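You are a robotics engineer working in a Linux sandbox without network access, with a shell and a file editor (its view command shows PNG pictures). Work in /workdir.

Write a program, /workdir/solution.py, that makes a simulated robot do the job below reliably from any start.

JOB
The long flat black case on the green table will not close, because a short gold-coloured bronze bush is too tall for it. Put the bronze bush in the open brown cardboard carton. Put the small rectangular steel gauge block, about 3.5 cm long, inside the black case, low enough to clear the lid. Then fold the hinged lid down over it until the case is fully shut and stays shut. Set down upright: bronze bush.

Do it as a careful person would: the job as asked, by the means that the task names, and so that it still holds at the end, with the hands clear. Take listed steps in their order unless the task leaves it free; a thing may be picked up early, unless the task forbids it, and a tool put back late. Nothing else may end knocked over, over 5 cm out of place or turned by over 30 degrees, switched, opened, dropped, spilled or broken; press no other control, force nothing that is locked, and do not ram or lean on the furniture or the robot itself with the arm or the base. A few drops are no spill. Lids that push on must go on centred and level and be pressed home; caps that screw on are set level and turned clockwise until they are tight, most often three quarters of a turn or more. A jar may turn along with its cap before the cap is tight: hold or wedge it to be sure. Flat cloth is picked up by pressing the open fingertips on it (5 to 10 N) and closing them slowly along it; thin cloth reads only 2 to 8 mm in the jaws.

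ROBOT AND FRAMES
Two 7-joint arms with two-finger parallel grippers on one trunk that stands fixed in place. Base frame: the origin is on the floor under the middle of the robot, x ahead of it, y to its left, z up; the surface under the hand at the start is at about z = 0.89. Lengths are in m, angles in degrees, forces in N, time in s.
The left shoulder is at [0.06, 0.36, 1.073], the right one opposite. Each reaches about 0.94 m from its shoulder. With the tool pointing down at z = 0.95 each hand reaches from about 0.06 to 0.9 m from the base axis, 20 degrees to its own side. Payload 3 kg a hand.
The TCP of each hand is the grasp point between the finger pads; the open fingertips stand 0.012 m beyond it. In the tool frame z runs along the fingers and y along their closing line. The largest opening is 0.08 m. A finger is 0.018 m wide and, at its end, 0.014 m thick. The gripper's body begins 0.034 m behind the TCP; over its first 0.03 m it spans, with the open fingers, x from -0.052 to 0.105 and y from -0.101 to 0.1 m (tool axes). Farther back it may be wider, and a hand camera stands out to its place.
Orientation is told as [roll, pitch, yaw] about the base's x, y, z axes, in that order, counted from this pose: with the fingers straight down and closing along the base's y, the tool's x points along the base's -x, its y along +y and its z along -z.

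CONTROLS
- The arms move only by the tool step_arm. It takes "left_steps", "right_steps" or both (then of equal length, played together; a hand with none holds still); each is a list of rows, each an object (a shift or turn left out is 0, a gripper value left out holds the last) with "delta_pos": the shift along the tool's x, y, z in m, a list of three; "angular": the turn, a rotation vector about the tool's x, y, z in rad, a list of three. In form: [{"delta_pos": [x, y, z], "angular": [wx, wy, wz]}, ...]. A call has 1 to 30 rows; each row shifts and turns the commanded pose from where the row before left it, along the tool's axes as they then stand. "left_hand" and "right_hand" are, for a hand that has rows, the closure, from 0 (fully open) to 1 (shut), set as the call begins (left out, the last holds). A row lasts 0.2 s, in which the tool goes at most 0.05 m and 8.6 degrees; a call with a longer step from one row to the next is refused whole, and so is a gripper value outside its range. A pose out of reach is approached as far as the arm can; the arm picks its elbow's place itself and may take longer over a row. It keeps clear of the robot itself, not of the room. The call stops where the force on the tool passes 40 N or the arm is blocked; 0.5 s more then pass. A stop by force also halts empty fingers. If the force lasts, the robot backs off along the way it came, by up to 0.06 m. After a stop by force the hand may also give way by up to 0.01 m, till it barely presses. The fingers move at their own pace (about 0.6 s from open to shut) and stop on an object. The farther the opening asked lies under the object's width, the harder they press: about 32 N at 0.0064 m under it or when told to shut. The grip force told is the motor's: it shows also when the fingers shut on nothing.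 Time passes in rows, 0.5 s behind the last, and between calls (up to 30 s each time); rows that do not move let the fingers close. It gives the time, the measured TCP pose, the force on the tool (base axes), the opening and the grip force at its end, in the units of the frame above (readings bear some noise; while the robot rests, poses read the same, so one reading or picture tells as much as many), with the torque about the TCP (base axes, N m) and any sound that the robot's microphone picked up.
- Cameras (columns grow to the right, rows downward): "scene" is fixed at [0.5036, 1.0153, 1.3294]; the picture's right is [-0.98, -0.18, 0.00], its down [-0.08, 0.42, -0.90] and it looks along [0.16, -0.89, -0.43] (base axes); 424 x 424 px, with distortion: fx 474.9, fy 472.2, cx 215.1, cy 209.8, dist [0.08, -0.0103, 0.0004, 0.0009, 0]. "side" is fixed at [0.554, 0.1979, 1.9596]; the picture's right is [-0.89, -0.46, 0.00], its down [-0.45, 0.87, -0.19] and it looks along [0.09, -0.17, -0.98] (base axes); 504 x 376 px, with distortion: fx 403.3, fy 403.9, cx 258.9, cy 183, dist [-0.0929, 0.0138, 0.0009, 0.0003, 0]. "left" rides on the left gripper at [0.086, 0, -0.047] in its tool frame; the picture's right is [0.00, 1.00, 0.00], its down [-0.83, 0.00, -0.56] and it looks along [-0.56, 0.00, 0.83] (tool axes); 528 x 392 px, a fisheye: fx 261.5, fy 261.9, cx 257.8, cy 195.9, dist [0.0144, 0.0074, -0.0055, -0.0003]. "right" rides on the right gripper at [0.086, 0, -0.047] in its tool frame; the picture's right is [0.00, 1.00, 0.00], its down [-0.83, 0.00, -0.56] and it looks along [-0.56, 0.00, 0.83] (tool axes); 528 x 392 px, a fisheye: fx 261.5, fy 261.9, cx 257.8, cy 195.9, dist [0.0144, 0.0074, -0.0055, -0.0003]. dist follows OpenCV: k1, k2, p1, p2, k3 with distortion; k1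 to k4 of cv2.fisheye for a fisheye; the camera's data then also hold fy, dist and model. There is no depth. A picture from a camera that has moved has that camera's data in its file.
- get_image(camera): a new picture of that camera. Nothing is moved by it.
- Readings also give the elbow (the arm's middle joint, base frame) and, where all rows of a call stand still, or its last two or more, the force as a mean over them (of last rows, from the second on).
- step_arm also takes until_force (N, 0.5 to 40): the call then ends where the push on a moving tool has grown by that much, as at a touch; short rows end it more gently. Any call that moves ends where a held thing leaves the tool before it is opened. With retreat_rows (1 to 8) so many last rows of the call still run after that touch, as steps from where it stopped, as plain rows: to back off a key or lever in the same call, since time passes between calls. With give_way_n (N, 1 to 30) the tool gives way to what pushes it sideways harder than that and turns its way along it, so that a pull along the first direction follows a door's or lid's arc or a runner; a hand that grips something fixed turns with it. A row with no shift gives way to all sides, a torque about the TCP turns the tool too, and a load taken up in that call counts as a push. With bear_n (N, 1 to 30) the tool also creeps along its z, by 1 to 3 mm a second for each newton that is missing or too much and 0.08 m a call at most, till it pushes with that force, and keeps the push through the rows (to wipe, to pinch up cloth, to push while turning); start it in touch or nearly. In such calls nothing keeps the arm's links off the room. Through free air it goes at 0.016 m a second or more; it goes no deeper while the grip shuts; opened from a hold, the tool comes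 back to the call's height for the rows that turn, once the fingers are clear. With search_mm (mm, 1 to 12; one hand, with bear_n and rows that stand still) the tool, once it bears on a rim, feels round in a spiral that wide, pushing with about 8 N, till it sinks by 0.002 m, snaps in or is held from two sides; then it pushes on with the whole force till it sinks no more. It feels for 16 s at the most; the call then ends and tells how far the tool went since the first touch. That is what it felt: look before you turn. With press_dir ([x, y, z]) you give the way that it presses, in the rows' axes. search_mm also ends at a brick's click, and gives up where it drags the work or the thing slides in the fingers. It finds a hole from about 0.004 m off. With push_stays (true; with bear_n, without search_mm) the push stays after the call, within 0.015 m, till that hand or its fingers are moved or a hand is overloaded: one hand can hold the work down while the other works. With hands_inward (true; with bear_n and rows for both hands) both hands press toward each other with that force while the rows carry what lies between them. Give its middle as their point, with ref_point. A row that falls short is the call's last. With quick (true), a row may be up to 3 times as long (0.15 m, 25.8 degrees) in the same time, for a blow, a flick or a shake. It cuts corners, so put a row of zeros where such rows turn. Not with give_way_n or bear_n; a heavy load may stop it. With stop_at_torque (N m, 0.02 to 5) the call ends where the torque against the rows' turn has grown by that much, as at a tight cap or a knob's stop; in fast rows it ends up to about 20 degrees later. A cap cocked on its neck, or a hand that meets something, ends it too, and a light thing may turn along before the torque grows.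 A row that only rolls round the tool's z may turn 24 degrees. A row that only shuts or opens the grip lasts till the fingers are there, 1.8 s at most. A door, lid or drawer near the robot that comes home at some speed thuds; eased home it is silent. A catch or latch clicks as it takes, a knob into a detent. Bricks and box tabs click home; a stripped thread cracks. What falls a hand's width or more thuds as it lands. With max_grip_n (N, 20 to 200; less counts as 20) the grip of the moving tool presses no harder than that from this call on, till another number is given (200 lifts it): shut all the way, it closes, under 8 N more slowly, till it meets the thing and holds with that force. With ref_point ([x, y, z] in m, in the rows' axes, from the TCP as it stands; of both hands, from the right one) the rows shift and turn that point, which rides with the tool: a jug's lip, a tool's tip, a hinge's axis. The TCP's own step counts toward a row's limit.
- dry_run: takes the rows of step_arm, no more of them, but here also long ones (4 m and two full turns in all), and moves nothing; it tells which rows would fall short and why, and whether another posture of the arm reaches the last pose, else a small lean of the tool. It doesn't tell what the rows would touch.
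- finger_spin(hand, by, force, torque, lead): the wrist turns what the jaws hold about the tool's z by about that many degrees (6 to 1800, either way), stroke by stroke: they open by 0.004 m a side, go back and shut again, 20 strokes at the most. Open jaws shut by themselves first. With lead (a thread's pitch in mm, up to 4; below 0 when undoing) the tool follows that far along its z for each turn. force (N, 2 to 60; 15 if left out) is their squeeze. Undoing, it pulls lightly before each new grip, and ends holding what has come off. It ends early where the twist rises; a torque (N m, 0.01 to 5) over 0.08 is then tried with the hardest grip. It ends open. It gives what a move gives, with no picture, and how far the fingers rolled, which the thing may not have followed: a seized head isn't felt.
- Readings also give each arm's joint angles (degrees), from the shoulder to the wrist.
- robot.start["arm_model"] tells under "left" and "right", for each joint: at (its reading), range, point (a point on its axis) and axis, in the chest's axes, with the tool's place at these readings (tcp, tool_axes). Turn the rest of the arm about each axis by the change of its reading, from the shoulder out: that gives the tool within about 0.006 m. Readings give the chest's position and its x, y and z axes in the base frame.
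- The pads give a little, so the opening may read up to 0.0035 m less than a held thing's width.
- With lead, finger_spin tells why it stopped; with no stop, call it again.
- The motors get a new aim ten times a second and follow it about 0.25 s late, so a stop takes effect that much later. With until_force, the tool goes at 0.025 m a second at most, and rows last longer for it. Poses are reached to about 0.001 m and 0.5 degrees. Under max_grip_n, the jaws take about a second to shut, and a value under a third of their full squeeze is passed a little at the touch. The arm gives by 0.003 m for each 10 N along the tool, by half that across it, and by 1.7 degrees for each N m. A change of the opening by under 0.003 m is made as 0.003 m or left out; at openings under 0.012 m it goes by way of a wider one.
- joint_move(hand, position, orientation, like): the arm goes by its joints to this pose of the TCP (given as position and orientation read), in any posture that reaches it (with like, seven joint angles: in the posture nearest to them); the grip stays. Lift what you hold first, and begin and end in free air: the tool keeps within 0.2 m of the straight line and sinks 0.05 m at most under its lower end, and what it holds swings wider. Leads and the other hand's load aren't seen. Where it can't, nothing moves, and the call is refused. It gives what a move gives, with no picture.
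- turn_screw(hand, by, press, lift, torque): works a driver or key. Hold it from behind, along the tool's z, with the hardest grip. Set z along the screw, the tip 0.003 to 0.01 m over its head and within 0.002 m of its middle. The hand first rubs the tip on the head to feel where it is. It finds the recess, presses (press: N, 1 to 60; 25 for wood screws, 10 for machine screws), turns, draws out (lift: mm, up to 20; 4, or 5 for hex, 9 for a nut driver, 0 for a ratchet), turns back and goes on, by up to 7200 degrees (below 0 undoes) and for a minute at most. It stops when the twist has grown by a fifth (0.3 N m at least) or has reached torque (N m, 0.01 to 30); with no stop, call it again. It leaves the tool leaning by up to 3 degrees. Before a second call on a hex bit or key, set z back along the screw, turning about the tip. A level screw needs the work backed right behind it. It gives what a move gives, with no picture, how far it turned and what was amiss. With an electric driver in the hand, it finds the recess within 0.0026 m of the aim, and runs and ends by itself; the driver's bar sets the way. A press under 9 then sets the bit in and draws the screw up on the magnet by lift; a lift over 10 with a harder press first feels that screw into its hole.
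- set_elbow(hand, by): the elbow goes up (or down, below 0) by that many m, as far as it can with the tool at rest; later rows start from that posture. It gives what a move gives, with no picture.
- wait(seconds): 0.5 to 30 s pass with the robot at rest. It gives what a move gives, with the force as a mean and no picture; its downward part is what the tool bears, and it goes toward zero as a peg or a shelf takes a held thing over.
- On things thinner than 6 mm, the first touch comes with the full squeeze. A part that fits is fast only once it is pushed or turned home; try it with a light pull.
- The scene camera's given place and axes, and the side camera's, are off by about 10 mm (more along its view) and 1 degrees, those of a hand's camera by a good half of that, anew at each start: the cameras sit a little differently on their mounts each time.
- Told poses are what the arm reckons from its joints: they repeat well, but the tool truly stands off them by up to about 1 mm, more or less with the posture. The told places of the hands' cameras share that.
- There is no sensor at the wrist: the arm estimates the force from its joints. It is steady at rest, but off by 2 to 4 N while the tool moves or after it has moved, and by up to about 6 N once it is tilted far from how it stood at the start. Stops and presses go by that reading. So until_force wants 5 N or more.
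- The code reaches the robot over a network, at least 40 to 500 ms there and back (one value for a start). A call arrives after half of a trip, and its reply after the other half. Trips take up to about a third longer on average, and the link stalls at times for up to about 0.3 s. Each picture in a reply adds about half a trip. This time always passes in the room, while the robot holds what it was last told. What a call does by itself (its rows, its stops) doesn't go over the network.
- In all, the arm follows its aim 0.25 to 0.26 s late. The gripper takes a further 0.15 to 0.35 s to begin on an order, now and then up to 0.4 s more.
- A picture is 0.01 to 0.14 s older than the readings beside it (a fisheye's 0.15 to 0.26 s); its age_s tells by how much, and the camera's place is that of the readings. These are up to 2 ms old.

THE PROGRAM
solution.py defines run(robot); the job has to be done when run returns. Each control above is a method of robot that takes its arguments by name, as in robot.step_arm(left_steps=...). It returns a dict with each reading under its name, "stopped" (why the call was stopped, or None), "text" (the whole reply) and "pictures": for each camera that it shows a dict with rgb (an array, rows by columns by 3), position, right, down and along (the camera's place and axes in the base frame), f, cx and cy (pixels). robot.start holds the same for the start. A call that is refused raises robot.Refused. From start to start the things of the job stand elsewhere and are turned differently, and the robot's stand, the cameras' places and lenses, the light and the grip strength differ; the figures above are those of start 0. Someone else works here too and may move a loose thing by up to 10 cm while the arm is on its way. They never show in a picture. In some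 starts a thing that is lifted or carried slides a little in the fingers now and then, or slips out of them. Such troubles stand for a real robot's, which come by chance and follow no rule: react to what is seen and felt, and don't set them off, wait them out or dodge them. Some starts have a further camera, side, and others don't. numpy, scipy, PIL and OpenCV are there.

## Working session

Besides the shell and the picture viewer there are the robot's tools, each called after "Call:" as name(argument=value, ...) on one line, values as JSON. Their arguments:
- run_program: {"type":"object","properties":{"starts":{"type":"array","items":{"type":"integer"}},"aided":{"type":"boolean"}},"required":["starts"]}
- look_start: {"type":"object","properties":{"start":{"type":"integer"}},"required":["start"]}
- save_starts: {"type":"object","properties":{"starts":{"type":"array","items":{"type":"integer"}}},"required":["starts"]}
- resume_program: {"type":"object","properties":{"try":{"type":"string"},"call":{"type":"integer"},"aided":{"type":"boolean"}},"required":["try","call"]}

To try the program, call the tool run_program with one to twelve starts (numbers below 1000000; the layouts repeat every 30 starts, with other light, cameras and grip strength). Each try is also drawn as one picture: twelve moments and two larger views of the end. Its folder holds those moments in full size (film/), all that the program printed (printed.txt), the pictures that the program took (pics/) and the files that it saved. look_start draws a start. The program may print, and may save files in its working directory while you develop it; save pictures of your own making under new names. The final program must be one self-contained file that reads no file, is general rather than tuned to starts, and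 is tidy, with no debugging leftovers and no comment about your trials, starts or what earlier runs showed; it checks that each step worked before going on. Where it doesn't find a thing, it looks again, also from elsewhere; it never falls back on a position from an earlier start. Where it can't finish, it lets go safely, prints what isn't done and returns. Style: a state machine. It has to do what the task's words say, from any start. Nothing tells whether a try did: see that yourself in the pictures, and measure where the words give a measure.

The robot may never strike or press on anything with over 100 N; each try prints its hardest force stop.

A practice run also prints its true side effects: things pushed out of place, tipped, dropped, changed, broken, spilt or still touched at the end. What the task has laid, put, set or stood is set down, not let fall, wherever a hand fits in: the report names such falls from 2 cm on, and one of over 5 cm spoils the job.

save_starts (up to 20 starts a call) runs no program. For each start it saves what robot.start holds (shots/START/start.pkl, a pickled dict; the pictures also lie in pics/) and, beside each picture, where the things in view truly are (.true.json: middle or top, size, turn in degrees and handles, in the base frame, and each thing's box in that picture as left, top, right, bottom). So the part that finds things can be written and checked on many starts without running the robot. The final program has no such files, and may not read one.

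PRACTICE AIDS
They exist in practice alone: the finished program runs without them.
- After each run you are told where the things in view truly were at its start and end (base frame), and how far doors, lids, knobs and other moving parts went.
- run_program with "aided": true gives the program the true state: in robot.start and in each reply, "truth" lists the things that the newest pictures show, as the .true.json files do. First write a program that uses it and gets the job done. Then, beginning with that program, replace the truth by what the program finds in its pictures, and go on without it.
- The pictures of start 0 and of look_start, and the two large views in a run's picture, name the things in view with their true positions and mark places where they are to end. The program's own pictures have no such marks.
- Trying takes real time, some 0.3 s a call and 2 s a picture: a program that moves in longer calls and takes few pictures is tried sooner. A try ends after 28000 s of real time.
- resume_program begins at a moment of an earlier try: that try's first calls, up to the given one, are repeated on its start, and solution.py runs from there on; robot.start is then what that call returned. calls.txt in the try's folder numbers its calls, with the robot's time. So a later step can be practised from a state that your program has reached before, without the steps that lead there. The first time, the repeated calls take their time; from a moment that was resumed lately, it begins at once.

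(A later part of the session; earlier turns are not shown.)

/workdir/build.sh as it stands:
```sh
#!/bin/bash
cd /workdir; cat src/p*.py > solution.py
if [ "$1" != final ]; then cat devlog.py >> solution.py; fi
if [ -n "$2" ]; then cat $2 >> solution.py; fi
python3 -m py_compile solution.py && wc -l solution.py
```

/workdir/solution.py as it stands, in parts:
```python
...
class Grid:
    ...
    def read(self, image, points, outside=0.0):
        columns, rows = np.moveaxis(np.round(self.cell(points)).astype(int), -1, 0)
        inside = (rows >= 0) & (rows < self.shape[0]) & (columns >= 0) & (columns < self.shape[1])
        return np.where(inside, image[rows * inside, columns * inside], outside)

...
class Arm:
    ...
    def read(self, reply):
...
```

```bash
cd /workdir && cat src/p2_view.py src/p4_scene.py
```

```text
# ---------------------------------------------------------------- pictures

class Camera:
    """A hand's camera. `mount` is how it truly sits against its told place: turn, then shift."""

    def __init__(self):
        self.mount = np.zeros(6)


@dataclass(frozen=True, eq=False)
class Grid:
    """A level raster; its columns run along the base's x and its rows along the base's y."""
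    corner: np.ndarray
    step: float
    shape: tuple

    @staticmethod
    def around(centre, radius, step):
        count = int(2 * radius / step) + 1
        return Grid(np.asarray(centre)[:2] - radius, step, (count, count))

    def points(self, z=TABLE_Z):
        rows, columns = np.indices(self.shape)
        return self.place(np.stack([columns, rows], axis=-1), z)

    def place(self, cells, z=TABLE_Z):
        xy = self.corner + self.step * np.asarray(cells, float)
        return np.concatenate([xy, np.full(xy.shape[:-1] + (1,), z)], axis=-1)

    def cell(self, points):
        return (np.asarray(points)[..., :2] - self.corner) / self.step

    def read(self, image, points, outside=0.0):
        columns, rows = np.moveaxis(np.round(self.cell(points)).astype(int), -1, 0)
        inside = (rows >= 0) & (rows < self.shape[0]) & (columns >= 0) & (columns < self.shape[1])
        return np.where(inside, image[rows * inside, columns * inside], outside)

    def distance_to(self, mask):
        """For each cell, how far the nearest cell of a mask is, in m."""
        cells = cv2.distanceTransform((~mask).astype(np.uint8), cv2.DIST_L2, 5)
        return np.minimum(cells * self.step, 1.0)

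    def fill(self, outlines):
        """The share of each cell that convex outlines cover."""
        cover = np.zeros(self.shape, np.uint8)
        for outline in outlines:
            cells = np.clip(self.cell(outline), -4000, 4000)
            hull = cv2.convexHull(np.round(cells * 16).astype(np.int32))
            cv2.fillConvexPoly(cover, hull, 255, cv2.LINE_AA, 4)
        return cover.astype(np.float32) / 255


def ramp(values, low, high):
    """0 at `low`, 1 at `high`, straight between them."""
    return np.clip((values - low) / (high - low), 0, 1).astype(np.float32)


def disc(radius):
    return cv2.getStructuringElement(cv2.MORPH_ELLIPSE, (2 * int(radius) + 1,) * 2)


def grow(mask, cells):
    return cv2.dilate(mask.astype(np.uint8), disc(cells)) > 0


def without_specks(mask, cells):
    return cv2.morphologyEx(mask.astype(np.uint8), cv2.MORPH_OPEN, disc(cells)) > 0


class View:
    """One picture of a hand's camera, with its colours measured against the table's green."""

    def __init__(self, camera, picture, hand, opening, load=None):
        self.camera = camera
        self.lens = picture
        axes = np.column_stack([picture["right"], picture["down"], picture["along"]])
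        self.told = Pose(np.array(picture["position"]), Rotation.from_matrix(axes).as_matrix())
        self.usable = self._usable_pixels(hand, opening, load)

        rgb = cv2.GaussianBlur(picture["rgb"].astype(np.float32), (0, 0), 0.6) + 6
        red, green, blue = np.moveaxis(np.log(rgb), -1, 0)
        self.greenness = green - red
        self.yellowness = (red + green) / 2 - blue
        self.light = np.log(rgb.mean(axis=-1))
        table = self.usable & (self.greenness > 0.25) & (green > blue) & (self.light > np.log(70))
        if table.sum() > 2000:
            self.light = self.light - np.median(self.light[table])
            self.yellowness = self.yellowness - np.median(self.yellowness[table])
            self.greenness = self.greenness / np.median(self.greenness[table])
        else:
            self.light = self.light - np.log(140)
            self.greenness = self.greenness / 0.45

    def _usable_pixels(self, hand, opening, load):
        """Leaves out the lens's dark corners and the hand's own fingers, body and load."""
        shape = self.lens["rgb"].shape[:2]
        rows, columns = np.indices(shape)
        hidden = np.hypot(columns - self.lens["cx"], rows - self.lens["cy"]) > 0.425 * np.hypot(*shape)
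        hidden = hidden.astype(np.uint8)
        gap = opening / 2
        parts = [((-0.02, y, -0.1), (0.024, y + 0.04, -0.03)) for y in np.arange(-0.1, 0.09, 0.04)]
        for sign in (-1, 1):
            parts.append(((-0.014, sign * (gap - 0.007), -0.016), (0.014, sign * (gap + 0.02), 0.018)))
            parts.append(((-0.014, sign * (gap - 0.002), -0.036), (0.015, sign * (gap + 0.033), -0.004)))
        if load is not None:
            parts.append((load.min(axis=0) - 0.008, load.max(axis=0) + 0.008))
        for low, high in parts:
            pixels = self.project(Box.spanning(hand, low, high).corners())
            cv2.fillConvexPoly(hidden, cv2.convexHull(pixels.astype(np.int32)), 1)
        return hidden == 0

    def pose(self, mount=None):
        mount = self.camera.mount if mount is None else mount
        return Pose(self.told.to_base(mount[3:]), self.told.axes @ Rotation.from_rotvec(mount[:3]).as_matrix())

    def project(self, points):
        local = self.pose().to_local(points)
        off_axis = np.hypot(local[..., 0], local[..., 1]) + 1e-9
        angle = np.minimum(np.arctan2(off_axis, local[..., 2]), 1.6)
        bent = angle * np.polyval([*self.lens["dist"][3::-1], 1.0], angle ** 2)
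        focal = np.array([self.lens["f"], self.lens["fy"]])
        return local[..., :2] * (bent / off_axis)[..., None] * focal + [self.lens["cx"], self.lens["cy"]]

    def cast(self, points, z=TABLE_Z):
        """Where the lines of sight through points meet a level plane."""
        eye = self.pose().p
        rays = np.asarray(points) - eye
        return eye + rays * ((eye[2] - z) / np.maximum(-rays[..., 2:], 1e-3))

    def rectify(self, grid, *images, z=TABLE_Z):
        """Which cells of a level plane the picture shows, and the images as they fall on them."""
        return self.sample(grid.points(z), *images)

    def sample(self, points, *images):
        """Which of an array of points the picture shows, and the images' values there."""
        pixels = self.project(points).astype(np.float32)
        usable, *values = (cv2.remap(image.astype(np.float32), pixels, None, cv2.INTER_LINEAR)
                           for image in (self.usable, *images))
        return usable > 0.99, *values

    def covered_by(self, grid, solids, z=TABLE_Z):
        """The share of each cell that convex solids, given by their corners, hide."""
        return grid.fill([self.cast(corners, z) for corners in solids])

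    # How much each pixel looks like a material, from 0 to 1.

    def green(self):
        return ramp(self.greenness, 0.35, 0.7) * ramp(self.light, -1.2, -0.9)

    def grey(self):
        return (ramp(self.greenness, 0.55, 0.3) * ramp(self.greenness, -0.65, -0.4)
                * ramp(self.yellowness, 0.19, 0.09) * ramp(self.yellowness, -0.5, -0.35))

    def black(self):
        """Dark green counts half: it may be a shadow, or a glossy wall that mirrors the table."""
        dark = ramp(self.light, -0.65, -0.95) * (0.5 + 0.5 * ramp(self.greenness, 0.8, 0.45))
        return np.maximum(dark * ramp(self.greenness, -1.1, -0.7), self.grey() * ramp(self.light, 0.15, -0.15))

    def brown(self):
        return ramp(self.yellowness, 0.25, 0.45) * ramp(self.greenness, 0.15, -0.1)

    def paper(self):
        return self.grey() * ramp(self.light, -0.15, 0.1)

    def blue(self):
        return ramp(self.yellowness, -0.25, -0.4) * ramp(self.light, -0.9, -0.6)

    def gold(self):
        return ramp(self.yellowness, 0.25, 0.5) * ramp(self.greenness, 0.6, 0.35) * ramp(self.greenness, -1.9, -1.5)

    def gold_on_card(self):
        """Cardboard is golden too, but the bush is yellower, and orange plastic is redder."""
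        hue, card = self.yellowness + self.greenness / 2, self.usable & (self.brown() > 0.9)
        return self.brown() * ramp(hue - (np.median(hue[card]) if card.any() else 0.0), 0.06, 0.2)


def match_spots(first, second, slack):
    """Pairs of table points at which two views put the same spot, at most `slack` m apart."""
    grid = Grid.around((first.pose().p + second.pose().p) / 2, 0.36, 0.0015)
    half, reach = 11, int(slack / grid.step)
    textures, shared = [], np.ones(grid.shape, bool)
    for view in (first, second):
        seen, greenness, flat = view.rectify(grid, view.greenness, view.green() + ramp(view.light, -0.1, 0.1))
        eye = view.pose().p
        steep = np.linalg.norm(grid.points()[..., :2] - eye[:2], axis=-1) < 1.5 * (eye[2] - TABLE_Z)
        mostly_green = cv2.blur(greenness, (2 * half + 1, 2 * half + 1)) > 0.45
        shared &= steep & mostly_green & ~grow(~seen | (flat < 0.3) | (greenness < -0.25), half + 2)
        textures.append(cv2.GaussianBlur(greenness, (0, 0), 1.2))
    spots = cv2.goodFeaturesToTrack(textures[0], 60, 0.002, 10, mask=shared.astype(np.uint8), blockSize=7)
    pairs = []
    for column, row in np.zeros((0, 2), int) if spots is None else spots[:, 0].astype(int):
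        span = half + reach
        if min(column, row) < span or max(column, row) >= grid.shape[0] - span:
            continue
        patch = textures[0][row - half:row + half + 1, column - half:column + half + 1]
        field = textures[1][row - span:row + span + 1, column - span:column + span + 1]
        fit = cv2.matchTemplate(field, patch, cv2.TM_CCOEFF_NORMED)
        _, best, _, (x, y) = cv2.minMaxLoc(fit)
        if best > 0.7 and 0 < x < 2 * reach and 0 < y < 2 * reach:
            fine = [(a - c) / min(2 * (a - 2 * b + c), -1e-6) for a, b, c in (fit[y, x - 1:x + 2], fit[y - 1:y + 2, x])]
            pairs.append(grid.place([(column, row), (column + x - reach + fine[0], row + y - reach + fine[1])]))
    return np.array(pairs).reshape(-1, 2, 3)


def calibrate(views):
    """Sets the cameras' mounts so that the views agree on where the table's spots are."""
    cameras = list(dict.fromkeys(view.camera for view in views))
    usual = np.tile([0.01, 0.01, 0.01, 0.005, 0.005, 0.005], len(cameras))
    noise = 0.0008

    def landing(view, rays, mounts):
        eye = view.pose(mounts.reshape(-1, 6)[cameras.index(view.camera)])
        rays = rays @ eye.axes.T
        return eye.p[:2] + rays[:, :2] * (TABLE_Z - eye.p[2]) / rays[:, 2:]

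    def misfit(mounts, matches, tolerance):
        terms = [mounts / usual]
        for first, first_rays, second, second_rays in matches:
            gaps = landing(first, first_rays, mounts) - landing(second, second_rays, mounts)
            size = np.sum(gaps ** 2, axis=1, keepdims=True) / tolerance ** 2 + 1e-12
            terms.append((gaps * np.sqrt(np.log1p(size) / size) / noise).ravel())
        return np.concatenate(terms)

    mounts = np.concatenate([camera.mount for camera in cameras])
    for slack, tolerances in ((0.03, (0.01, 0.003)), (0.006, (0.001,))):
        matches = []
        for first, second in itertools.combinations(views, 2):
            pairs = match_spots(first, second, slack)
            matches.append((first, first.pose().to_local(pairs[:, 0]), second, second.pose().to_local(pairs[:, 1])))
        for tolerance in tolerances:
            mounts = least_squares(misfit, mounts, x_scale=usual, args=(matches, tolerance)).x
        for camera, mount in zip(cameras, mounts.reshape(-1, 6)):
            camera.mount = mount


# ---------------------------------------------------------------- the scene

def mean_over(views, grid, material, in_front=(), z=TABLE_Z):
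    """A material's share of each cell, as the mean over the views that show it, and their weight."""
    votes, weights = np.zeros(grid.shape, np.float32), np.zeros(grid.shape, np.float32)
    for view in views:
        seen, share = view.rectify(grid, material(view), z=z)
        seen &= ~grow(view.covered_by(grid, in_front, z) > 0, 1)
        weight = seen * sharpness(view.pose().p, grid.points(z))
        votes += weight * share
        weights += weight
    return votes / (weights + 1e-6), weights


def patches(mask):
    """For each cell of a mask, how many cells its connected patch has."""
    _, labels, sizes, _ = cv2.connectedComponentsWithStats(mask.astype(np.uint8))
    return mask * sizes[labels, cv2.CC_STAT_AREA]


def find_tray(views, in_front):
    """Finds the tray by its front rim: a long straight edge, dark before it and not green behind it."""
    def shade(view):
        return ramp(view.light, -0.3, -1.3)

    grid = workspace(0.004)
    maps = [mean_over(views, grid, material, in_front, TABLE_Z + TRAY_SIZE[2])[0] for material in (shade, View.green)]
    strips = ((0, -0.012, 0.0, 1.0), (0, 0.0, 0.012, -1.0), (1, -0.16, -0.08, 0.3), (1, 0.0, 0.08, -0.6))
    along = np.linspace(-TRAY_SIZE[0] / 2, TRAY_SIZE[0] / 2, 100)
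    samples = [np.array([(x, y, 0) for y in np.linspace(near, far, 7)[1::2] for x in along])
               for _, near, far, _ in strips]

    def agreement(tray):
        cells = (grid.cell(tray.frame.to_base(points)).astype(np.float32)[None] for points in samples)
        return sum(weight * float(cv2.remap(maps[index], cell, None, cv2.INTER_LINEAR).mean())
                   for (index, _, _, weight), cell in zip(strips, cells))

    stencil, guesses = Grid.around((0, 0), 0.36, grid.step), []
    for yaw in range(-170, -9, 2):
        kernels = np.zeros((2, *stencil.shape), np.float32)
        for (index, _, _, weight), points in zip(strips, samples):
            columns, rows = np.round(stencil.cell(points @ level_axes(yaw).T)).astype(int).T
            np.add.at(kernels[index], (rows, columns), weight / len(points))
        _, score, _, cell = cv2.minMaxLoc(sum(cv2.filter2D(image, -1, kernel, borderType=cv2.BORDER_CONSTANT)
                                              for image, kernel in zip(maps, kernels)))
        guesses.append((Tray(*grid.place(cell)[:2], yaw), score))
    guess = best_of(guesses, -np.inf)
    return best_of([climb(guess, agreement, dict(x=0.008, y=0.008, yaw=1.0), 4)], 0.5)


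@dataclass(frozen=True, eq=False)
class Table:
    """A map of the table. All but `top` and `coverage` hold each cell's distance from something."""
    grid: Grid
    top: np.ndarray
    coverage: np.ndarray    # how well the pictures have shown each cell
    room: np.ndarray        # from anything but bare table
    small_things: np.ndarray
    bottles: np.ndarray

    @staticmethod
    def seen_in(views, containers, in_front):
        def flat(view):
            return np.maximum(ramp(view.greenness, 0.45, 0.75), view.paper())

        grid = workspace(0.004)
        green, coverage = mean_over(views, grid, View.green, in_front)
        bare = without_specks(green > 0.6, 2)
        sizes = patches(bare | grow(grid.fill(containers) > 0, 15))     # the containers may part the table in two
        widest = grid.place(np.argwhere(bare & (sizes == sizes.max()))[:, ::-1])
        top = grid.fill([np.vstack([widest, *containers])]) > 0.5
        known = top & (coverage > 0)

        small_things = known & without_specks(mean_over(views, grid, flat, in_front)[0] < 0.35, 2)
        label, weight = mean_over(views, grid, View.blue, z=TABLE_Z + BOTTLE_LABEL_HEIGHT)
        bottles = grow(without_specks((label > 0.6) & (weight > 0.02), 2), 3)
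        taken = without_specks(green < 0.5, 3) | ~known
        return Table(grid, top, coverage, *map(grid.distance_to, (taken, small_things, bottles)))

    def with_part(self, part):
        away = self.grid.distance_to(self.grid.fill(part.solids()) > 0)
        return replace(self, room=np.minimum(self.room, away), small_things=np.minimum(self.small_things, away))

    def gaps(self, distances, height, points):
        """How far points are from the things of one of the maps, which are so high."""
        aside, above = self.grid.read(distances, points, 1.0), points[..., 2] - TABLE_Z - height
        return np.where(aside > 0, np.hypot(aside, np.maximum(above, 0)), above)


@dataclass(frozen=True, eq=False)
class Floor:
    """A map of the carton's floor."""
    grid: Grid
    room: np.ndarray            # each cell's distance from the walls and from what lies in the carton
    long_things: np.ndarray     # the cells at things that are far longer than a part

    @staticmethod
    def seen_in(views, carton, in_front):
        grid, z = Grid.around(carton.frame.p, 0.21, 0.003), carton.floor + 0.008
        inside = carton.depth_inside(grid.points()) > 0

        def foreign(view):
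            seen, greenness, yellowness = view.rectify(grid, view.greenness, view.yellowness, z=z)
            floor = seen & inside & (view.covered_by(grid, in_front, z) == 0)
            if not floor.any():
                return 1 - view.brown()
            return np.maximum(ramp(np.abs(view.greenness - np.median(greenness[floor])), 0.4, 0.7),
                              ramp(np.abs(view.yellowness - np.median(yellowness[floor])), 0.2, 0.4))

        share, weight = mean_over(views, grid, foreign, in_front, z)
        taken = without_specks((share > 0.4) & inside, 1)
        long_things = patches(grow(taken, 4)) * grid.step ** 2 > 0.0035
        return Floor(grid, grid.distance_to(taken | (weight == 0) | ~inside), long_things)


@dataclass(frozen=True, eq=False)
class Scene:
    case: Case
    carton: Carton
    furniture: tuple = ()       # of boxes
    table: Table = None
    floor: Floor = None

    @staticmethod
    def seen_in(views, case, carton):
        containers = case.solids() + carton.solids()
        tray = find_tray(views, containers)
        scene = Scene(case, carton, tuple(tray.boxes()) if tray else ())
        scene = replace(scene, table=Table.seen_in(views, containers, scene.in_front(None)),
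                        floor=Floor.seen_in(views, carton, scene.in_front(carton)))
        block = best_of(scene.search(Block, views), 0.5)
        return replace(scene, table=scene.table.with_part(block)) if block else scene

    @cached_property
    def boxes(self):
        return [*self.case.walls(), self.case.slab(), self.case.tab(), *self.carton.walls(), *self.furniture]

    def with_lid(self, angle):
        return replace(self, case=replace(self.case, lid=angle))

    def with_carton_turned(self):
        """Pairs of a push at one end of the carton and the scene that it would give, where there is room for it."""
        table, others = self.table, (self.case.body(), self.case.slab(), *self.furniture)
        for push, end, side in itertools.product(CARTON_PUSHES, (-1, 1), (-1, 1)):
            x, y, _ = self.carton.frame.to_base((0, side * push / 2, 0))
            carton = Carton(x, y, self.carton.yaw + end * side * np.degrees(push / CARTON_LEVER / 2))
            points = np.vstack([np.linspace(*pair, 15) for pair in itertools.combinations(carton.solids()[0], 2)])
            points = points[self.carton.body().distance(points) > 0.015]
            gaps = [box.distance(points) for box in others]
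            gaps += [table.grid.read(distances, points) for distances in (table.small_things, table.bottles)]
            if np.min(gaps) > 0.005 and table.grid.read(table.top, points, False).all():
                yield push, replace(self, carton=carton)

    def container_of(self, part):
        return next((box for box in (self.case, self.carton) if box.holds(part)), None)

    def in_front(self, container):
        """What may hide a part that lies in this container, or on the table if it is None."""
        boxes = [self.case.slab(), self.case.tab(), *(self.furniture if container is None else ())]
        for box in (self.case, self.carton):
            boxes += box.walls() if box is container else [box.body()]
        return [box.corners() for box in boxes]

    def on_open_table(self, points, margin):
        """Which points of the table's plane lie on the table, so far from all that stands on it."""
        boxes = [self.case.body(), self.carton.body(), *self.furniture]
        free = np.min([box.distance(points) for box in boxes], axis=0) > margin
        return free & self.table.grid.read(grow(self.table.top, 3), points, False)

    def gaps(self, points, working):
        """How far points of a hand are from the things. Its `working` ones may go down among small things."""
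        table = self.table
        tall = np.min([box.distance(points) for box in self.boxes] + [table.gaps(table.bottles, BOTTLE_HEIGHT, points)],
                      axis=0)
        ground = TABLE_Z + SMALL_THING_HEIGHT * (self.carton.depth_inside(points) > 0)
        low = np.minimum(points[..., 2] - ground, table.gaps(table.small_things, SMALL_THING_HEIGHT, points))
        return np.where(working, tall, np.minimum(tall, low))

    def in_sight(self, eyes, point):
        """From which of the eyes nothing hides a point."""
        lines = np.linspace(point + 0.02 * unit(eyes - point), eyes, 30)
        return self.gaps(lines, True).min(axis=0) > 0.008

    def contradicted_by(self, view):
        """Whether a picture shows bare table, not its dark mirror image, where the case or the carton should be."""
        table = without_specks((view.green() > 0.8) & (view.light > -0.6), 4)
        for box in (self.case, self.carton):
            grid = Grid.around(box.frame.p, 0.33, 0.003)
            seen, green = view.rectify(grid, table)
            bare = seen & (green > 0.5) & (sharpness(view.pose().p, grid.points()) > 0.03)
            for field, step in box.fit_steps.items():
                for change in (-step, step):
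                    bare &= view.covered_by(grid, box.changed(field, change).solids()) > 0.99
            if without_specks(bare, 1).sum() * grid.step ** 2 > 0.001:
                return True
        return False

    def may_hold(self, container, kind, points):
        """At which points such a part may lie within reach: in a container, or on the table if that is None."""
        allowed = container.depth_inside(points) > 0.002 if container else self.on_open_table(points, 0.002)
        if kind is Block:       # a piece of a white pen looks like it
            allowed &= ~self.floor.grid.read(self.floor.long_things, points, False)
        return allowed & (nearest_shoulder(points) < REACH + 0.02)

    def search(self, kind, views, near=None):
        """Fits of a kind of part with their scores, the best first; `near` narrows the search."""
        fits = []
        for container in (self.case, self.carton, None):
            if near is not None:
                grid = Grid.around(near, 0.15, 0.002)
            else:
                grid = Grid.around(container.frame.p, 0.21, 0.002) if container else workspace(0.003)
            allowed = self.may_hold(container, kind, grid.points())
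            if not allowed.any():
                continue
            in_front, floor = self.in_front(container), container.floor if container else TABLE_Z
            if kind is Block and near is not None:      # its colour does not stand out on paper
                found = fit_blocks(Block(*near[:2], 0, floor), views, in_front, True, 0.12, 3)
            else:
                guesses = spot_parts(kind(0, 0, 0, floor), views, grid, allowed, in_front, 4 if near is None else 2)
                found = [fit_part(guess, views, in_front) for guess in guesses]
            fits += [fit for fit in found if grid.read(allowed, fit[0].frame.p, False)]
        return sorted(fits, key=lambda fit: -fit[1])

    def blind_spots(self, count):
        """The places within reach that the pictures of the table have shown least well."""
        table, points = self.table, self.table.grid.points()
        open_table = table.top & self.on_open_table(points, 0.01) & (nearest_shoulder(points) < REACH)
        need = cv2.GaussianBlur(open_table * ramp(table.coverage, 1.5, 0.0), (0, 0), 8) * open_table
        return [table.grid.place(cell) for cell in peaks(need, count, int(0.15 / table.grid.step), 0.02)]
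```

```bash
cd /workdir && cat src/p3_things.py
```

```text
# ---------------------------------------------------------------- the things

@dataclass(frozen=True)
class Thing:
    x: float
    y: float
    yaw: float

    @property
    def frame(self):
        """On the table under the thing's middle, with x along its length."""
        return Pose(np.array([self.x, self.y, TABLE_Z]), level_axes(self.yaw))

    def changed(self, field, change):
        return replace(self, **{field: getattr(self, field) + change})

    def gap_to(self, other):
        return float(np.hypot(self.x - other.x, self.y - other.y))


@dataclass(frozen=True)
class Container(Thing):
    def body(self):
        length, width, height = self.size
        return Box.spanning(self.frame, (-length / 2, -width / 2, 0), (length / 2, width / 2, height))

    def solids(self):
        return [self.body().corners()]

    def walls(self):
        x, y, height = self.size[0] / 2, self.size[1] / 2, self.size[2]
        return [Box.spanning(self.frame, (*low, 0), (*high, height)) for low, high in (
            ((-x, -y), (x, self.wall - y)), ((-x, y - self.wall), (x, y)),
            ((-x, -y), (self.wall - x, y)), ((x - self.wall, -y), (x, y)))]

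    def depth_inside(self, points):
        """How far points lie inside the walls, seen from above."""
        local = np.abs(self.frame.to_local(points))[..., :2]
        return np.min(np.array(self.size[:2]) / 2 - self.wall - local, axis=-1)

    def holds(self, thing):
        return bool(self.depth_inside(thing.frame.p) > 0)


@dataclass(frozen=True)
class Carton(Container):
    size, wall, floor = CARTON_SIZE, CARTON_WALL, TABLE_Z + CARTON_FLOOR
    material, fit_steps = staticmethod(View.brown), dict(x=0.008, y=0.008, yaw=3.0)


@dataclass(frozen=True)
class Case(Container):
    """Its frame's y points from the hinge to the front; `lid` is the lid's angle, 0 when shut."""
    lid: float = LID_OPEN
    size, wall, floor = CASE_SIZE, CASE_WALL, TABLE_Z + CASE_FLOOR
    material, fit_steps = staticmethod(View.black), dict(x=0.008, y=0.008, yaw=3.0, lid=6.0)

    def changed(self, field, change):
        case = super().changed(field, change)
        return replace(case, lid=float(np.clip(case.lid, 0, LID_OPEN + 10)))

    @property
    def lid_frame(self):
        """At the middle of the hinge, with y toward the lid's free edge and z out of its top."""
        tilt = Rotation.from_euler("x", self.lid, degrees=True).as_matrix()
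        return Pose(self.frame.to_base((0, -self.size[1] / 2, self.size[2])), self.frame.axes @ tilt)

    def slab(self):
        length, width, _ = self.size
        return Box.spanning(self.lid_frame, (-length / 2, 0, 0), (length / 2, width, LID_THICKNESS))

    def tab(self):
        length, width, _ = self.size
        return Box.spanning(self.lid_frame, (length / 2, 0.3 * width, 0.002), (length / 2 + 0.016, 0.7 * width, 0.01))

    def solids(self):
        return [self.body().corners(), self.slab().corners()]


@dataclass(frozen=True)
class Tray(Thing):
    """The big tool tray. Its frame is under the middle of its overhanging front, with y into it."""

    def boxes(self):
        """Its top and its foot; the foot is taken longer, for the papers that stick out of the tray."""
        x, depth, height = TRAY_SIZE[0] / 2, *TRAY_SIZE[1:]
        return [Box.spanning(self.frame, (-x - 0.005, 0, TRAY_UNDERSIDE), (x + 0.005, depth, height)),
                Box.spanning(self.frame, (-x - 0.035, TRAY_OVERHANG, 0), (x + 0.035, depth, height))]


@dataclass(frozen=True)
class Block(Thing):
    """The gauge block, on any of its faces."""
    floor: float = TABLE_Z
    height: float = BLOCK_SIZE[1]
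    name, material = "gauge block", staticmethod(View.grey)
    bulk, gaps = 0.01, 0.002    # radii: of a disc that is too wide for it, and of gaps in its colour

    @property
    def footprint(self):
        """Its length and width, seen from above."""
        return [side for side in BLOCK_SIZE if side != self.height]

    @property
    def right_way_up(self):
        return self.height < BLOCK_SIZE[0]

    def solids(self):
        (length, width), z = self.footprint, self.floor - TABLE_Z
        low, high = (-length / 2, -width / 2, z), (length / 2, width / 2, z + self.height)
        return [Box.spanning(self.frame, low, high).corners()]


@dataclass(frozen=True)
class Bush(Thing):
    """The bronze bush. When it lies on its side, `yaw` is the azimuth of its axis.

    `top` is 1 if its top end is where the axis points, -1 if it is the other end, and 0 if that is not known.
    """
    floor: float = TABLE_Z
    standing: bool = True
    top: int = 0
    name, bulk, gaps = "bronze bush", 0.017, 0.009

    def material(self, view):
        return view.gold_on_card() if self.floor == Carton.floor else view.gold()

    @property
    def height(self):
        return BUSH_HEIGHT if self.standing else BUSH_DIAMETER

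    @property
    def axis(self):
        return UP if self.standing else heading(self.yaw)

    @property
    def right_way_up(self):
        return self.standing and self.top > 0

    @property
    def middle(self):
        return np.array([self.x, self.y, self.floor + self.height / 2])

    def end(self, sign):
        """At the middle of the end face toward which the axis points (1) or of the other one (-1), with z out of it."""
        across = heading(self.yaw + 90)
        normal = sign * self.axis
        return Pose(self.middle + BUSH_HEIGHT / 2 * normal, np.column_stack([across, np.cross(normal, across), normal]))

    def solids(self):
        ring = [BUSH_DIAMETER / 2 * heading(angle) + end * BUSH_HEIGHT / 2 * UP
                for end in (-1, 1) for angle in range(0, 360, 20)]
        local = np.array(ring) if self.standing else np.array(ring)[:, ::-1]
        return [self.frame.to_base(local + (self.floor - TABLE_Z + self.height / 2) * UP)]

    def postures(self):
        return [replace(self, standing=True)] + [replace(self, yaw=yaw, standing=False) for yaw in range(0, 180, 30)]


# ---------------------------------------------------------------- finding them

def climb(thing, score, steps, rounds):
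    """Changes the fields named in `steps` for as long as the score grows, in ever finer steps."""
    best = score(thing)
    for scale in 0.5 ** np.arange(rounds):
        for _ in range(12):
            before = best
            for field, step in steps.items():
                for change in (step * scale, -step * scale):
                    trial = thing.changed(field, change)
                    value = score(trial)
                    if value > best:
                        thing, best = trial, value
                        break
            if best == before:
                break
    return thing, best


def workspace(step):
    return Grid.around((0.5, 0.0), 0.9, step)


def rectangles(views, material, size, count=3):
    """The likeliest places (x, y, yaw) of a box of this size and material."""
    grid = workspace(0.006)
    least = np.full(grid.shape, 2.0, np.float32)
    for view in views:
        seen, share = view.rectify(grid, material(view), z=TABLE_Z + size[2] / 2)
        least = np.where(seen, np.minimum(least, share), least)
    votes = np.where(least > 1, 0, 2 * least - 1).astype(np.float32)
    around = Grid.around((0, 0), 0.27, grid.step).points(0)
    best, best_yaw = np.full(grid.shape, -1.0), np.zeros(grid.shape)
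    for yaw in range(0, 180, 6):
        beyond = np.max(np.abs(around @ level_axes(yaw))[..., :2] - np.array(size[:2]) / 2, axis=-1)
        inner, outer = beyond < 0, (beyond > 0.006) & (beyond < 0.036)
        score = cv2.filter2D(votes, -1, (inner / inner.sum() - outer / outer.sum()).astype(np.float32))
        best_yaw[score > best] = yaw
        best = np.maximum(best, score)
    return [(*grid.place(cell)[:2], best_yaw[cell[1], cell[0]]) for cell in peaks(best, count, 15, 0.5)]


def peaks(image, count, spacing, least):
    """The (column, row) of an image's highest peaks."""
    image, found = image.astype(np.float32), []
    while len(found) < count:
        _, height, _, cell = cv2.minMaxLoc(image)
        if height < least:
            break
        found.append(cell)
        cv2.circle(image, cell, spacing, -1.0, -1)
    return found


def fit_container(guess, views, in_front=()):
    """Fits a container's outline to the pictures.

    Returns it with a score: how much more of the material lies inside the outline than around it.
    """
    corners = np.vstack(guess.solids())
    z = corners[:, 2].max()
    maps = []
    for view in views:
        if view.pose().p[2] > z + 0.04:
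            outline = view.cast(corners, z)[:, :2]
            radius = np.ptp(outline, axis=0).max() / 2 + 0.05
            grid = Grid.around((outline.min(axis=0) + outline.max(axis=0)) / 2, radius, radius / 130)
            seen, share = view.rectify(grid, guess.material(view), z=z)
            weight = seen * (1 - view.covered_by(grid, in_front, z))
            maps.append((view, grid, weight, weight * (2 * share - 1)))

    def agreement(thing):
        solids = thing.solids()
        return sum(float(np.vdot(view.covered_by(grid, solids, z), votes)) for view, grid, _, votes in maps)

    thing, _ = climb(guess, agreement, guess.fit_steps, 5)
    sums = np.zeros((2, 2))
    for view, grid, weight, votes in maps:
        inner = view.covered_by(grid, thing.solids(), z) > 0.5
        for row, region in zip(sums, (inner, grow(inner, 8) & ~grow(inner, 2))):
            row += votes[region].sum(), weight[region].sum()
    means = sums[:, 0] / (sums[:, 1] + 300)
    return thing, float(means[0] - means[1]) / 2


def best_of(fits, least):
    thing, score = max(fits, key=lambda fit: fit[1], default=(None, 0.0))
    return thing if score > least else None


def find_case(views, earlier=None):
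    """An earlier sighting tells the hinge's side, which the outline of a shut case does not.

    The outline tells the lid's angle only roughly, so the expected angle is kept if it agrees with that.
    """
    guesses = [Case(x, y, yaw + turn) for x, y, yaw in rectangles(views, View.black, CASE_SIZE, 2) for turn in (0, 180)]
    if earlier:
        guesses = [replace(guess, lid=lid) for guess in [earlier, *guesses] for lid in (LID_OPEN, 70.0, 5.0)
                   if abs(wrap(guess.yaw - earlier.yaw)) < 90]
    case = best_of([fit_container(guess, views) for guess in guesses], 0.4)
    expected = earlier.lid if earlier else LID_OPEN
    return replace(case, lid=expected) if case and abs(case.lid - expected) < 11 else case


def find_carton(views, in_front=()):
    guesses = [Carton(*place) for place in rectangles(views, View.brown, CARTON_SIZE, 2)]
    return best_of([fit_container(guess, views, in_front) for guess in guesses], 0.6)


def sharpness(eye, points):
    """How well a camera shows level things at these points, from 0 to 1."""
    sight = eye - points
    return np.clip(0.25 * sight[..., 2] / np.sum(sight ** 2, axis=-1), 0, 1) ** 2


def weights_of(view, grid, z, in_front):
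    """How well a view shows each cell of a level plane, with these solids in front of it."""
    return (1 - view.covered_by(grid, in_front, z)) * sharpness(view.pose().p, grid.points(z)).astype(np.float32)


def shows(view, part, in_front):
    """Whether a view shows most of a part."""
    grid, z = Grid.around(part.frame.p, 0.04, 0.002), part.floor + part.height
    outline = view.covered_by(grid, part.solids(), z)
    open_sight = view.rectify(grid, z=z)[0] * (1 - view.covered_by(grid, in_front, z))
    return np.vdot(outline, open_sight) > 0.7 * outline.sum()


def standing_out(view, grid, z, part):
    """Which cells the view shows, and how much each belongs to a small patch of the part's material."""
    seen, *images = view.rectify(grid, part.material(view), view.greenness / 0.7, view.light / 0.7,
                                 view.yellowness / 0.5, z=z)
    nearest_seen = tuple(distance_transform_edt(~seen, return_distances=False, return_indices=True))
    share, *channels = (image[nearest_seen] for image in images)    # a wide thing may go on beyond the picture
    brush = disc(part.bulk / grid.step)
    contrast = np.zeros(grid.shape, np.float32)
    for channel in channels:
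        ground = [cv2.morphologyEx(cv2.morphologyEx(channel, first, brush), second, brush)
                  for first, second in itertools.permutations((cv2.MORPH_OPEN, cv2.MORPH_CLOSE))]
        contrast += (channel - sum(ground) / 2) ** 2
    narrow = share - cv2.morphologyEx(share, cv2.MORPH_OPEN, brush)
    share = seen * np.maximum(narrow, share * ramp(np.sqrt(contrast), 0.3, 0.8))
    return seen, cv2.morphologyEx(share, cv2.MORPH_CLOSE, disc(part.gaps / grid.step))


def spot_parts(part, views, grid, allowed, in_front, count):
    """Such parts at the allowed cells where their colour stands out, the likeliest first."""
    z = part.floor + part.height
    votes, weights = np.zeros(grid.shape, np.float32), np.full(grid.shape, 0.05, np.float32)
    for view in views:
        seen, share = standing_out(view, grid, z, part)
        weight = seen * weights_of(view, grid, z, in_front)
        votes += weight * share
        weights += weight
    mean = votes / weights
    blobs = cv2.GaussianBlur(mean, (0, 0), 0.005 / grid.step) - cv2.GaussianBlur(mean, (0, 0), 0.016 / grid.step)
    places = [grid.place(cell) for cell in peaks(blobs * allowed, count, int(0.025 / grid.step), 0.05)]
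    return [replace(part, x=x, y=y) for x, y, _ in places]


def fit_bush(guess, views, in_front, any_posture):
    """Fits the bush to its golden patch in the pictures. Returns it with a score from 0 to 1."""
    z = guess.floor + guess.height
    grid = Grid.around(guess.frame.p, 0.065, 0.001)
    maps = []
    for view in views:
        if shows(view, guess, in_front):
            seen, share = standing_out(view, grid, z, guess)
            open_sight = seen * (1 - view.covered_by(grid, in_front, z))
            maps.append((view, float(sharpness(view.pose().p, guess.frame.p)), open_sight, share * open_sight))
    total = sum(weight for _, weight, _, _ in maps)
    if total < 0.05:
        return guess, 0.0

    def overlap(bush):
        """The overlap of the bush's outline and the cells that stand out, over their union nearby."""
        solids, value = bush.solids(), 0.0
        for view, weight, open_sight, share in maps:
            outline = view.covered_by(grid, solids, z)
            around = np.minimum(4 * cv2.blur(outline, (17, 17)), 1) * (1 - outline)
            value += weight * np.vdot(outline, share) / (np.vdot(outline, open_sight) + np.vdot(around, share) + 1)
        return float(value / total)

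    def spill(bush, direction):
        """How much the patch goes on beyond the bush in a direction, as it does on a longer thing."""
        shift = 0.011 * heading(bush.yaw + direction)
        beyond, value = replace(bush, x=bush.x + shift[0], y=bush.y + shift[1]), 0.0
        for view, weight, open_sight, share in maps:
            strip = view.covered_by(grid, beyond.solids(), z) * ~grow(view.covered_by(grid, bush.solids(), z) > 0, 2)
            value += weight * np.vdot(strip, share) / (np.vdot(strip, open_sight) + 10)
        return float(value / total)

    starts = sorted(guess.postures(), key=overlap)[-3:] if any_posture else [guess]
    bush, score = max((climb(start, overlap, dict(x=0.003, y=0.003, yaw=10.0), 4) for start in starts),
                      key=lambda fit: fit[1])
    return bush, score * (1 - max(spill(bush, direction) for direction in range(0, 360, 45)) ** 2)


def slopes_of(image, blur):
    """The gradient of an image, as complex numbers."""
    along_y, along_x = np.gradient(cv2.GaussianBlur(image, (0, 0), blur))
    return along_x + 1j * along_y


def edges_in(views, grid, z, in_front):
    """The edges on a level plane, as complex numbers with twice their normal's angle, and the share of grey."""
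    edges, greys, weights = 0.0, 0.0, 0.05
    for view in views:
        seen, grey, *images = view.rectify(grid, view.grey(), view.light, view.greenness / 2, z=z)
        slopes = [slopes_of(image, 0.0004 / grid.step) / grid.step for image in images]
        energy = cv2.GaussianBlur(sum(np.abs(slope) ** 2 for slope in slopes), (0, 0), 0.0015 / grid.step)
        crests = sum(slope ** 2 for slope in slopes) / (energy + 400)
        weight = seen * weights_of(view, grid, z, in_front)
        edges, greys, weights = (edges + weight * crests / np.maximum(np.abs(crests), 1), greys + weight * grey,
                                 weights + weight)
    return edges / weights, greys / weights


def outline_scores(block, grid, edges, grey):
    """For each cell, how well the edges outline a grey top face of such a block there, from 0 to about 1."""
    length, width = block.footprint
    turn = cv2.getRotationMatrix2D(((grid.shape[0] - 1) / 2,) * 2, block.yaw, 1)
    crosswise, grey = (cv2.warpAffine(np.float32(image), turn, grid.shape)
                       for image in ((edges * np.exp(-2j * np.radians(block.yaw))).real, grey))

    def means(image, size, places):
        """The image's means over rectangles of this size, at places in the block's frame."""
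        blurred = cv2.blur(image, [2 * int(side / grid.step / 2) + 1 for side in size])
        return [cv2.warpAffine(blurred, np.column_stack([np.eye(2), np.divide(place, -grid.step)]), grid.shape)
                for place in places]

    corners = CUBE[::2, :2]
    sides = (means(-crosswise, (length / 2, 0), corners * (length / 4, width / 2))
             + means(crosswise, (0, width - 0.0015), [(-length / 2, 0), (length / 2, 0)]))
    beyond = means(-crosswise, (0.007, 0), corners * (length / 2 + 0.006, width / 2))
    running_on = np.maximum(np.maximum(beyond[0] + beyond[1], beyond[2] + beyond[3]), 0)
    scores = 0.94 * np.mean(sides, axis=0) + 0.31 * np.min(sides, axis=0) - 0.19 * running_on
    scores *= ramp(means(grey, (length - 0.005, width - 0.005), [(0, 0)])[0], 0.2, 0.7)
    return cv2.warpAffine(scores, turn, grid.shape, flags=cv2.INTER_LINEAR | cv2.WARP_INVERSE_MAP)


def fit_blocks(guess, views, in_front, any_posture, radius, count):
    """The blocks within a radius whose top faces fit the edges in the pictures best, each with its score."""
    grid = Grid.around(guess.frame.p, radius + 0.025, 0.00075)
    near = np.linalg.norm(grid.points() - guess.frame.p, axis=-1) < radius
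    fits = []
    for height in BLOCK_SIZE if any_posture else [guess.height]:
        edges, grey = edges_in(views, grid, guess.floor + height, in_front)
        blocks = [replace(guess, yaw=yaw, height=height) for yaw in range(0, 180, 5)]
        scores = np.array([outline_scores(block, grid, edges, grey) for block in blocks])
        for column, row in peaks(scores.max(axis=0) * near, count, int(0.015 / grid.step), 0.0):
            x, y, _ = grid.place((column, row))
            best = np.argmax(scores[:, row, column])
            fits.append((replace(blocks[best], x=x, y=y), float(scores[best, row, column])))
    return fits


def fit_part(guess, views, in_front, any_posture=True):
    """Fits a part to the pictures, close to a guess. Returns it with a score from 0 to about 1."""
    if isinstance(guess, Bush):
        return fit_bush(guess, views, in_front, any_posture)
    return max(fit_blocks(guess, views, in_front, any_posture, 0.014, 1), key=lambda fit: fit[1])


def posture_of(bush, views):
    """The bush with the posture that its glints show: rings when it stands, lines along its axis when it lies."""
    grid = Grid.around(bush.frame.p, 0.014, 0.0005)
    inside = np.linalg.norm(grid.points() - bush.frame.p, axis=-1) < 0.0105
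    slopes = []
    for view in views:
        seen, light = view.rectify(grid, view.light, z=bush.floor + 0.021)
        slopes.append(slopes_of(light, 1.0)[inside & seen])
    slopes = np.concatenate(slopes)
    grain = np.sum(slopes ** 2 / (np.abs(slopes) + 1e-6)) / (np.sum(np.abs(slopes)) + 1e-6)
    return replace(bush, standing=bool(abs(grain) < 0.55), yaw=float(np.angle(grain, deg=True) / 2 + 90))


def chamfer_glint(view, end):
    """How much the edge of the bush's bore outshines its surroundings, or None if the picture doesn't show it.

    Only at the bush's top end is that edge chamfered, so that it catches the light.
    """
    grid = Grid.around((0, 0), 0.018, 0.0002)
    plane = grid.points(0)
    seen, *images = view.sample(end.to_base(plane), view.light, view.greenness / 2)
    slopes = [slopes_of(image, 1.5) for image in images]
    edges = seen * sum(slope ** 2 / (np.abs(slope) ** 2 + 0.001) ** 0.75 for slope in slopes)
    places = plane[..., 0] + 1j * plane[..., 1]
    circles = sum(np.exp(2j * np.angle(places) - ((np.abs(places) - diameter / 2) / 0.0004) ** 2)
                  for diameter in (BUSH_BORE, BUSH_DIAMETER))
    fit = sum(cv2.filter2D(np.float32(part(edges)), -1, np.float32(part(circles))) for part in (np.real, np.imag))
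    centre = grid.place(cv2.minMaxLoc(fit, np.uint8(np.abs(places) < 0.0035))[3], 0)

    radii = BUSH_BORE / 2 + np.array([-0.001, 0.0003, 0.0006, 0.0009, 0.002])
    rings = centre + np.multiply.outer(radii, [heading(angle) for angle in range(0, 360, 5)])
    seen, light = view.sample(end.to_base(rings), view.light)
    bore, *edge, face = (light + np.roll(light, 1, axis=1) + np.roll(light, -1, axis=1)) / 3
    return float(np.sort(np.max(edge, axis=0) - np.maximum(bore, face))[-10:].mean()) if seen.all() else None
```

```bash
cd /workdir && cat t_all.py | head -60; ls /tmp/scene_*.pkl 2>/dev/null | wc -l; ./build.sh final; awk 'length>120' solution.py | wc -l; python3 -m pyflakes solution.py 2>&1 | head; python3 - <<'E'
import ast,re
src=open('/workdir/solution.py').read()
t=ast.parse(src)
names=set()
for n in ast.walk(t):
    if isinstance(n,(ast.FunctionDef,ast.ClassDef)): names.add(n.name)
    if isinstance(n,ast.Name) and isinstance(n.ctx,ast.Store): names.add(n.id)
    if isinstance(n,ast.Attribute) and isinstance(n.ctx,ast.Store): names.add(n.attr)
    if isinstance(n,ast.alias): names.add(n.asname or n.name)
    if isinstance(n,ast.arg): names.add(n.arg)
for n in sorted(names):
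    if len(re.findall(r'\b'+re.escape(n)+r'\b',src))<2: print('once:',n)
E
cp solution.py /tmp/solution_final_v1.py; ./build.sh
```

```text
from t_plan import *
import multiprocessing as mp,io,contextlib,os
def scenes():
    seen={}
    for r in sorted(glob.glob('runs/0*_start*/data.pkl')):
        r=r.split('/')[1]
        if r>='006' and r[:3]!='007': seen.setdefault(int(r[9:])%30,r)
    return [seen[k] for k in sorted(seen)]
def job(r):
    V,D=load_run(r);J=Job(Fake(D['start']));f=f'/tmp/scene_{r}.pkl'
    if not os.path.exists(f): pickle.dump(scene_of(V),open(f,'wb'))
    J.scene=pickle.load(open(f,'rb'));J.use=lambda a:setattr(J,'arm',a);J.T=D['views'][7]['truth'];return J
def plan(J,b):
    J.part=b
    try:
        with contextlib.redirect_stdout(io.StringIO()): st=J.plan()
    except Setback: st=State.END
    return st
def work(r):
    J=job(r);J.step=1;t=J.T['gauge block'];b=Block(*t['centre'][:2],t['yaw']+90);out=''
    st=plan(J,b)
    if st.name in('GRASP','SWING_LID'):
        S=J.wanted;c,a,g=J.planner.transfer(S,b,J.spots(S,J.direct),J.direct)
        out='%s lid %.0f direct %d cost %.1f lean %.0f skew %.0f w %.0f'%(a.side,J.wanted.case.lid,J.direct,c,g.lean,wrap(azimuth(g.pose.axes[:,1])-b.yaw-90*(g.widths[0]<0.02),180),g.widths[0]*1e3+5)
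        drop=g.pose.backed(0.04).p
    elif st.name=='TURN_CARTON':
        S=J.wanted;c,a,g=J.planner.transfer(S,b,J.spots(S,J.direct),J.direct);out='TURN %.3f cost %.1f direct %d'%(S.carton.gap_to(J.scene.carton)*2,c,J.direct);drop=b.frame.p
    else: out=st.name;drop=b.frame.p
    rng=np.random.default_rng(1);bad=[]
    for k in range(int(sys.argv[1])):
        while True:
            p=drop+rng.normal(0,0.02,3);q=Block(p[0],p[1],rng.uniform(0,180),height=rng.choice(BLOCK_SIZE,p=(.15,.3,.55)))
            if J.scene.on_open_table(q.solids()[0]*(1,1,0)+TABLE_Z*UP,0.0).all(): break
        if plan(J,q).name not in('GRASP','SWING_LID'): bad.append((round(q.x,3),round(q.y,3),round(q.yaw),q.height))
    print(r,int(r[9:])%30,t['centre'][:2],out,'| bad',len(bad),flush=True)
    return r,bad
if __name__=='__main__':
    pickle.dump(mp.Pool().map(work,scenes(),1),open('/tmp/bad.pkl','wb'))
68
1957 solution.py
0
python3.13: No module named pyflakes
2010 solution.py
```

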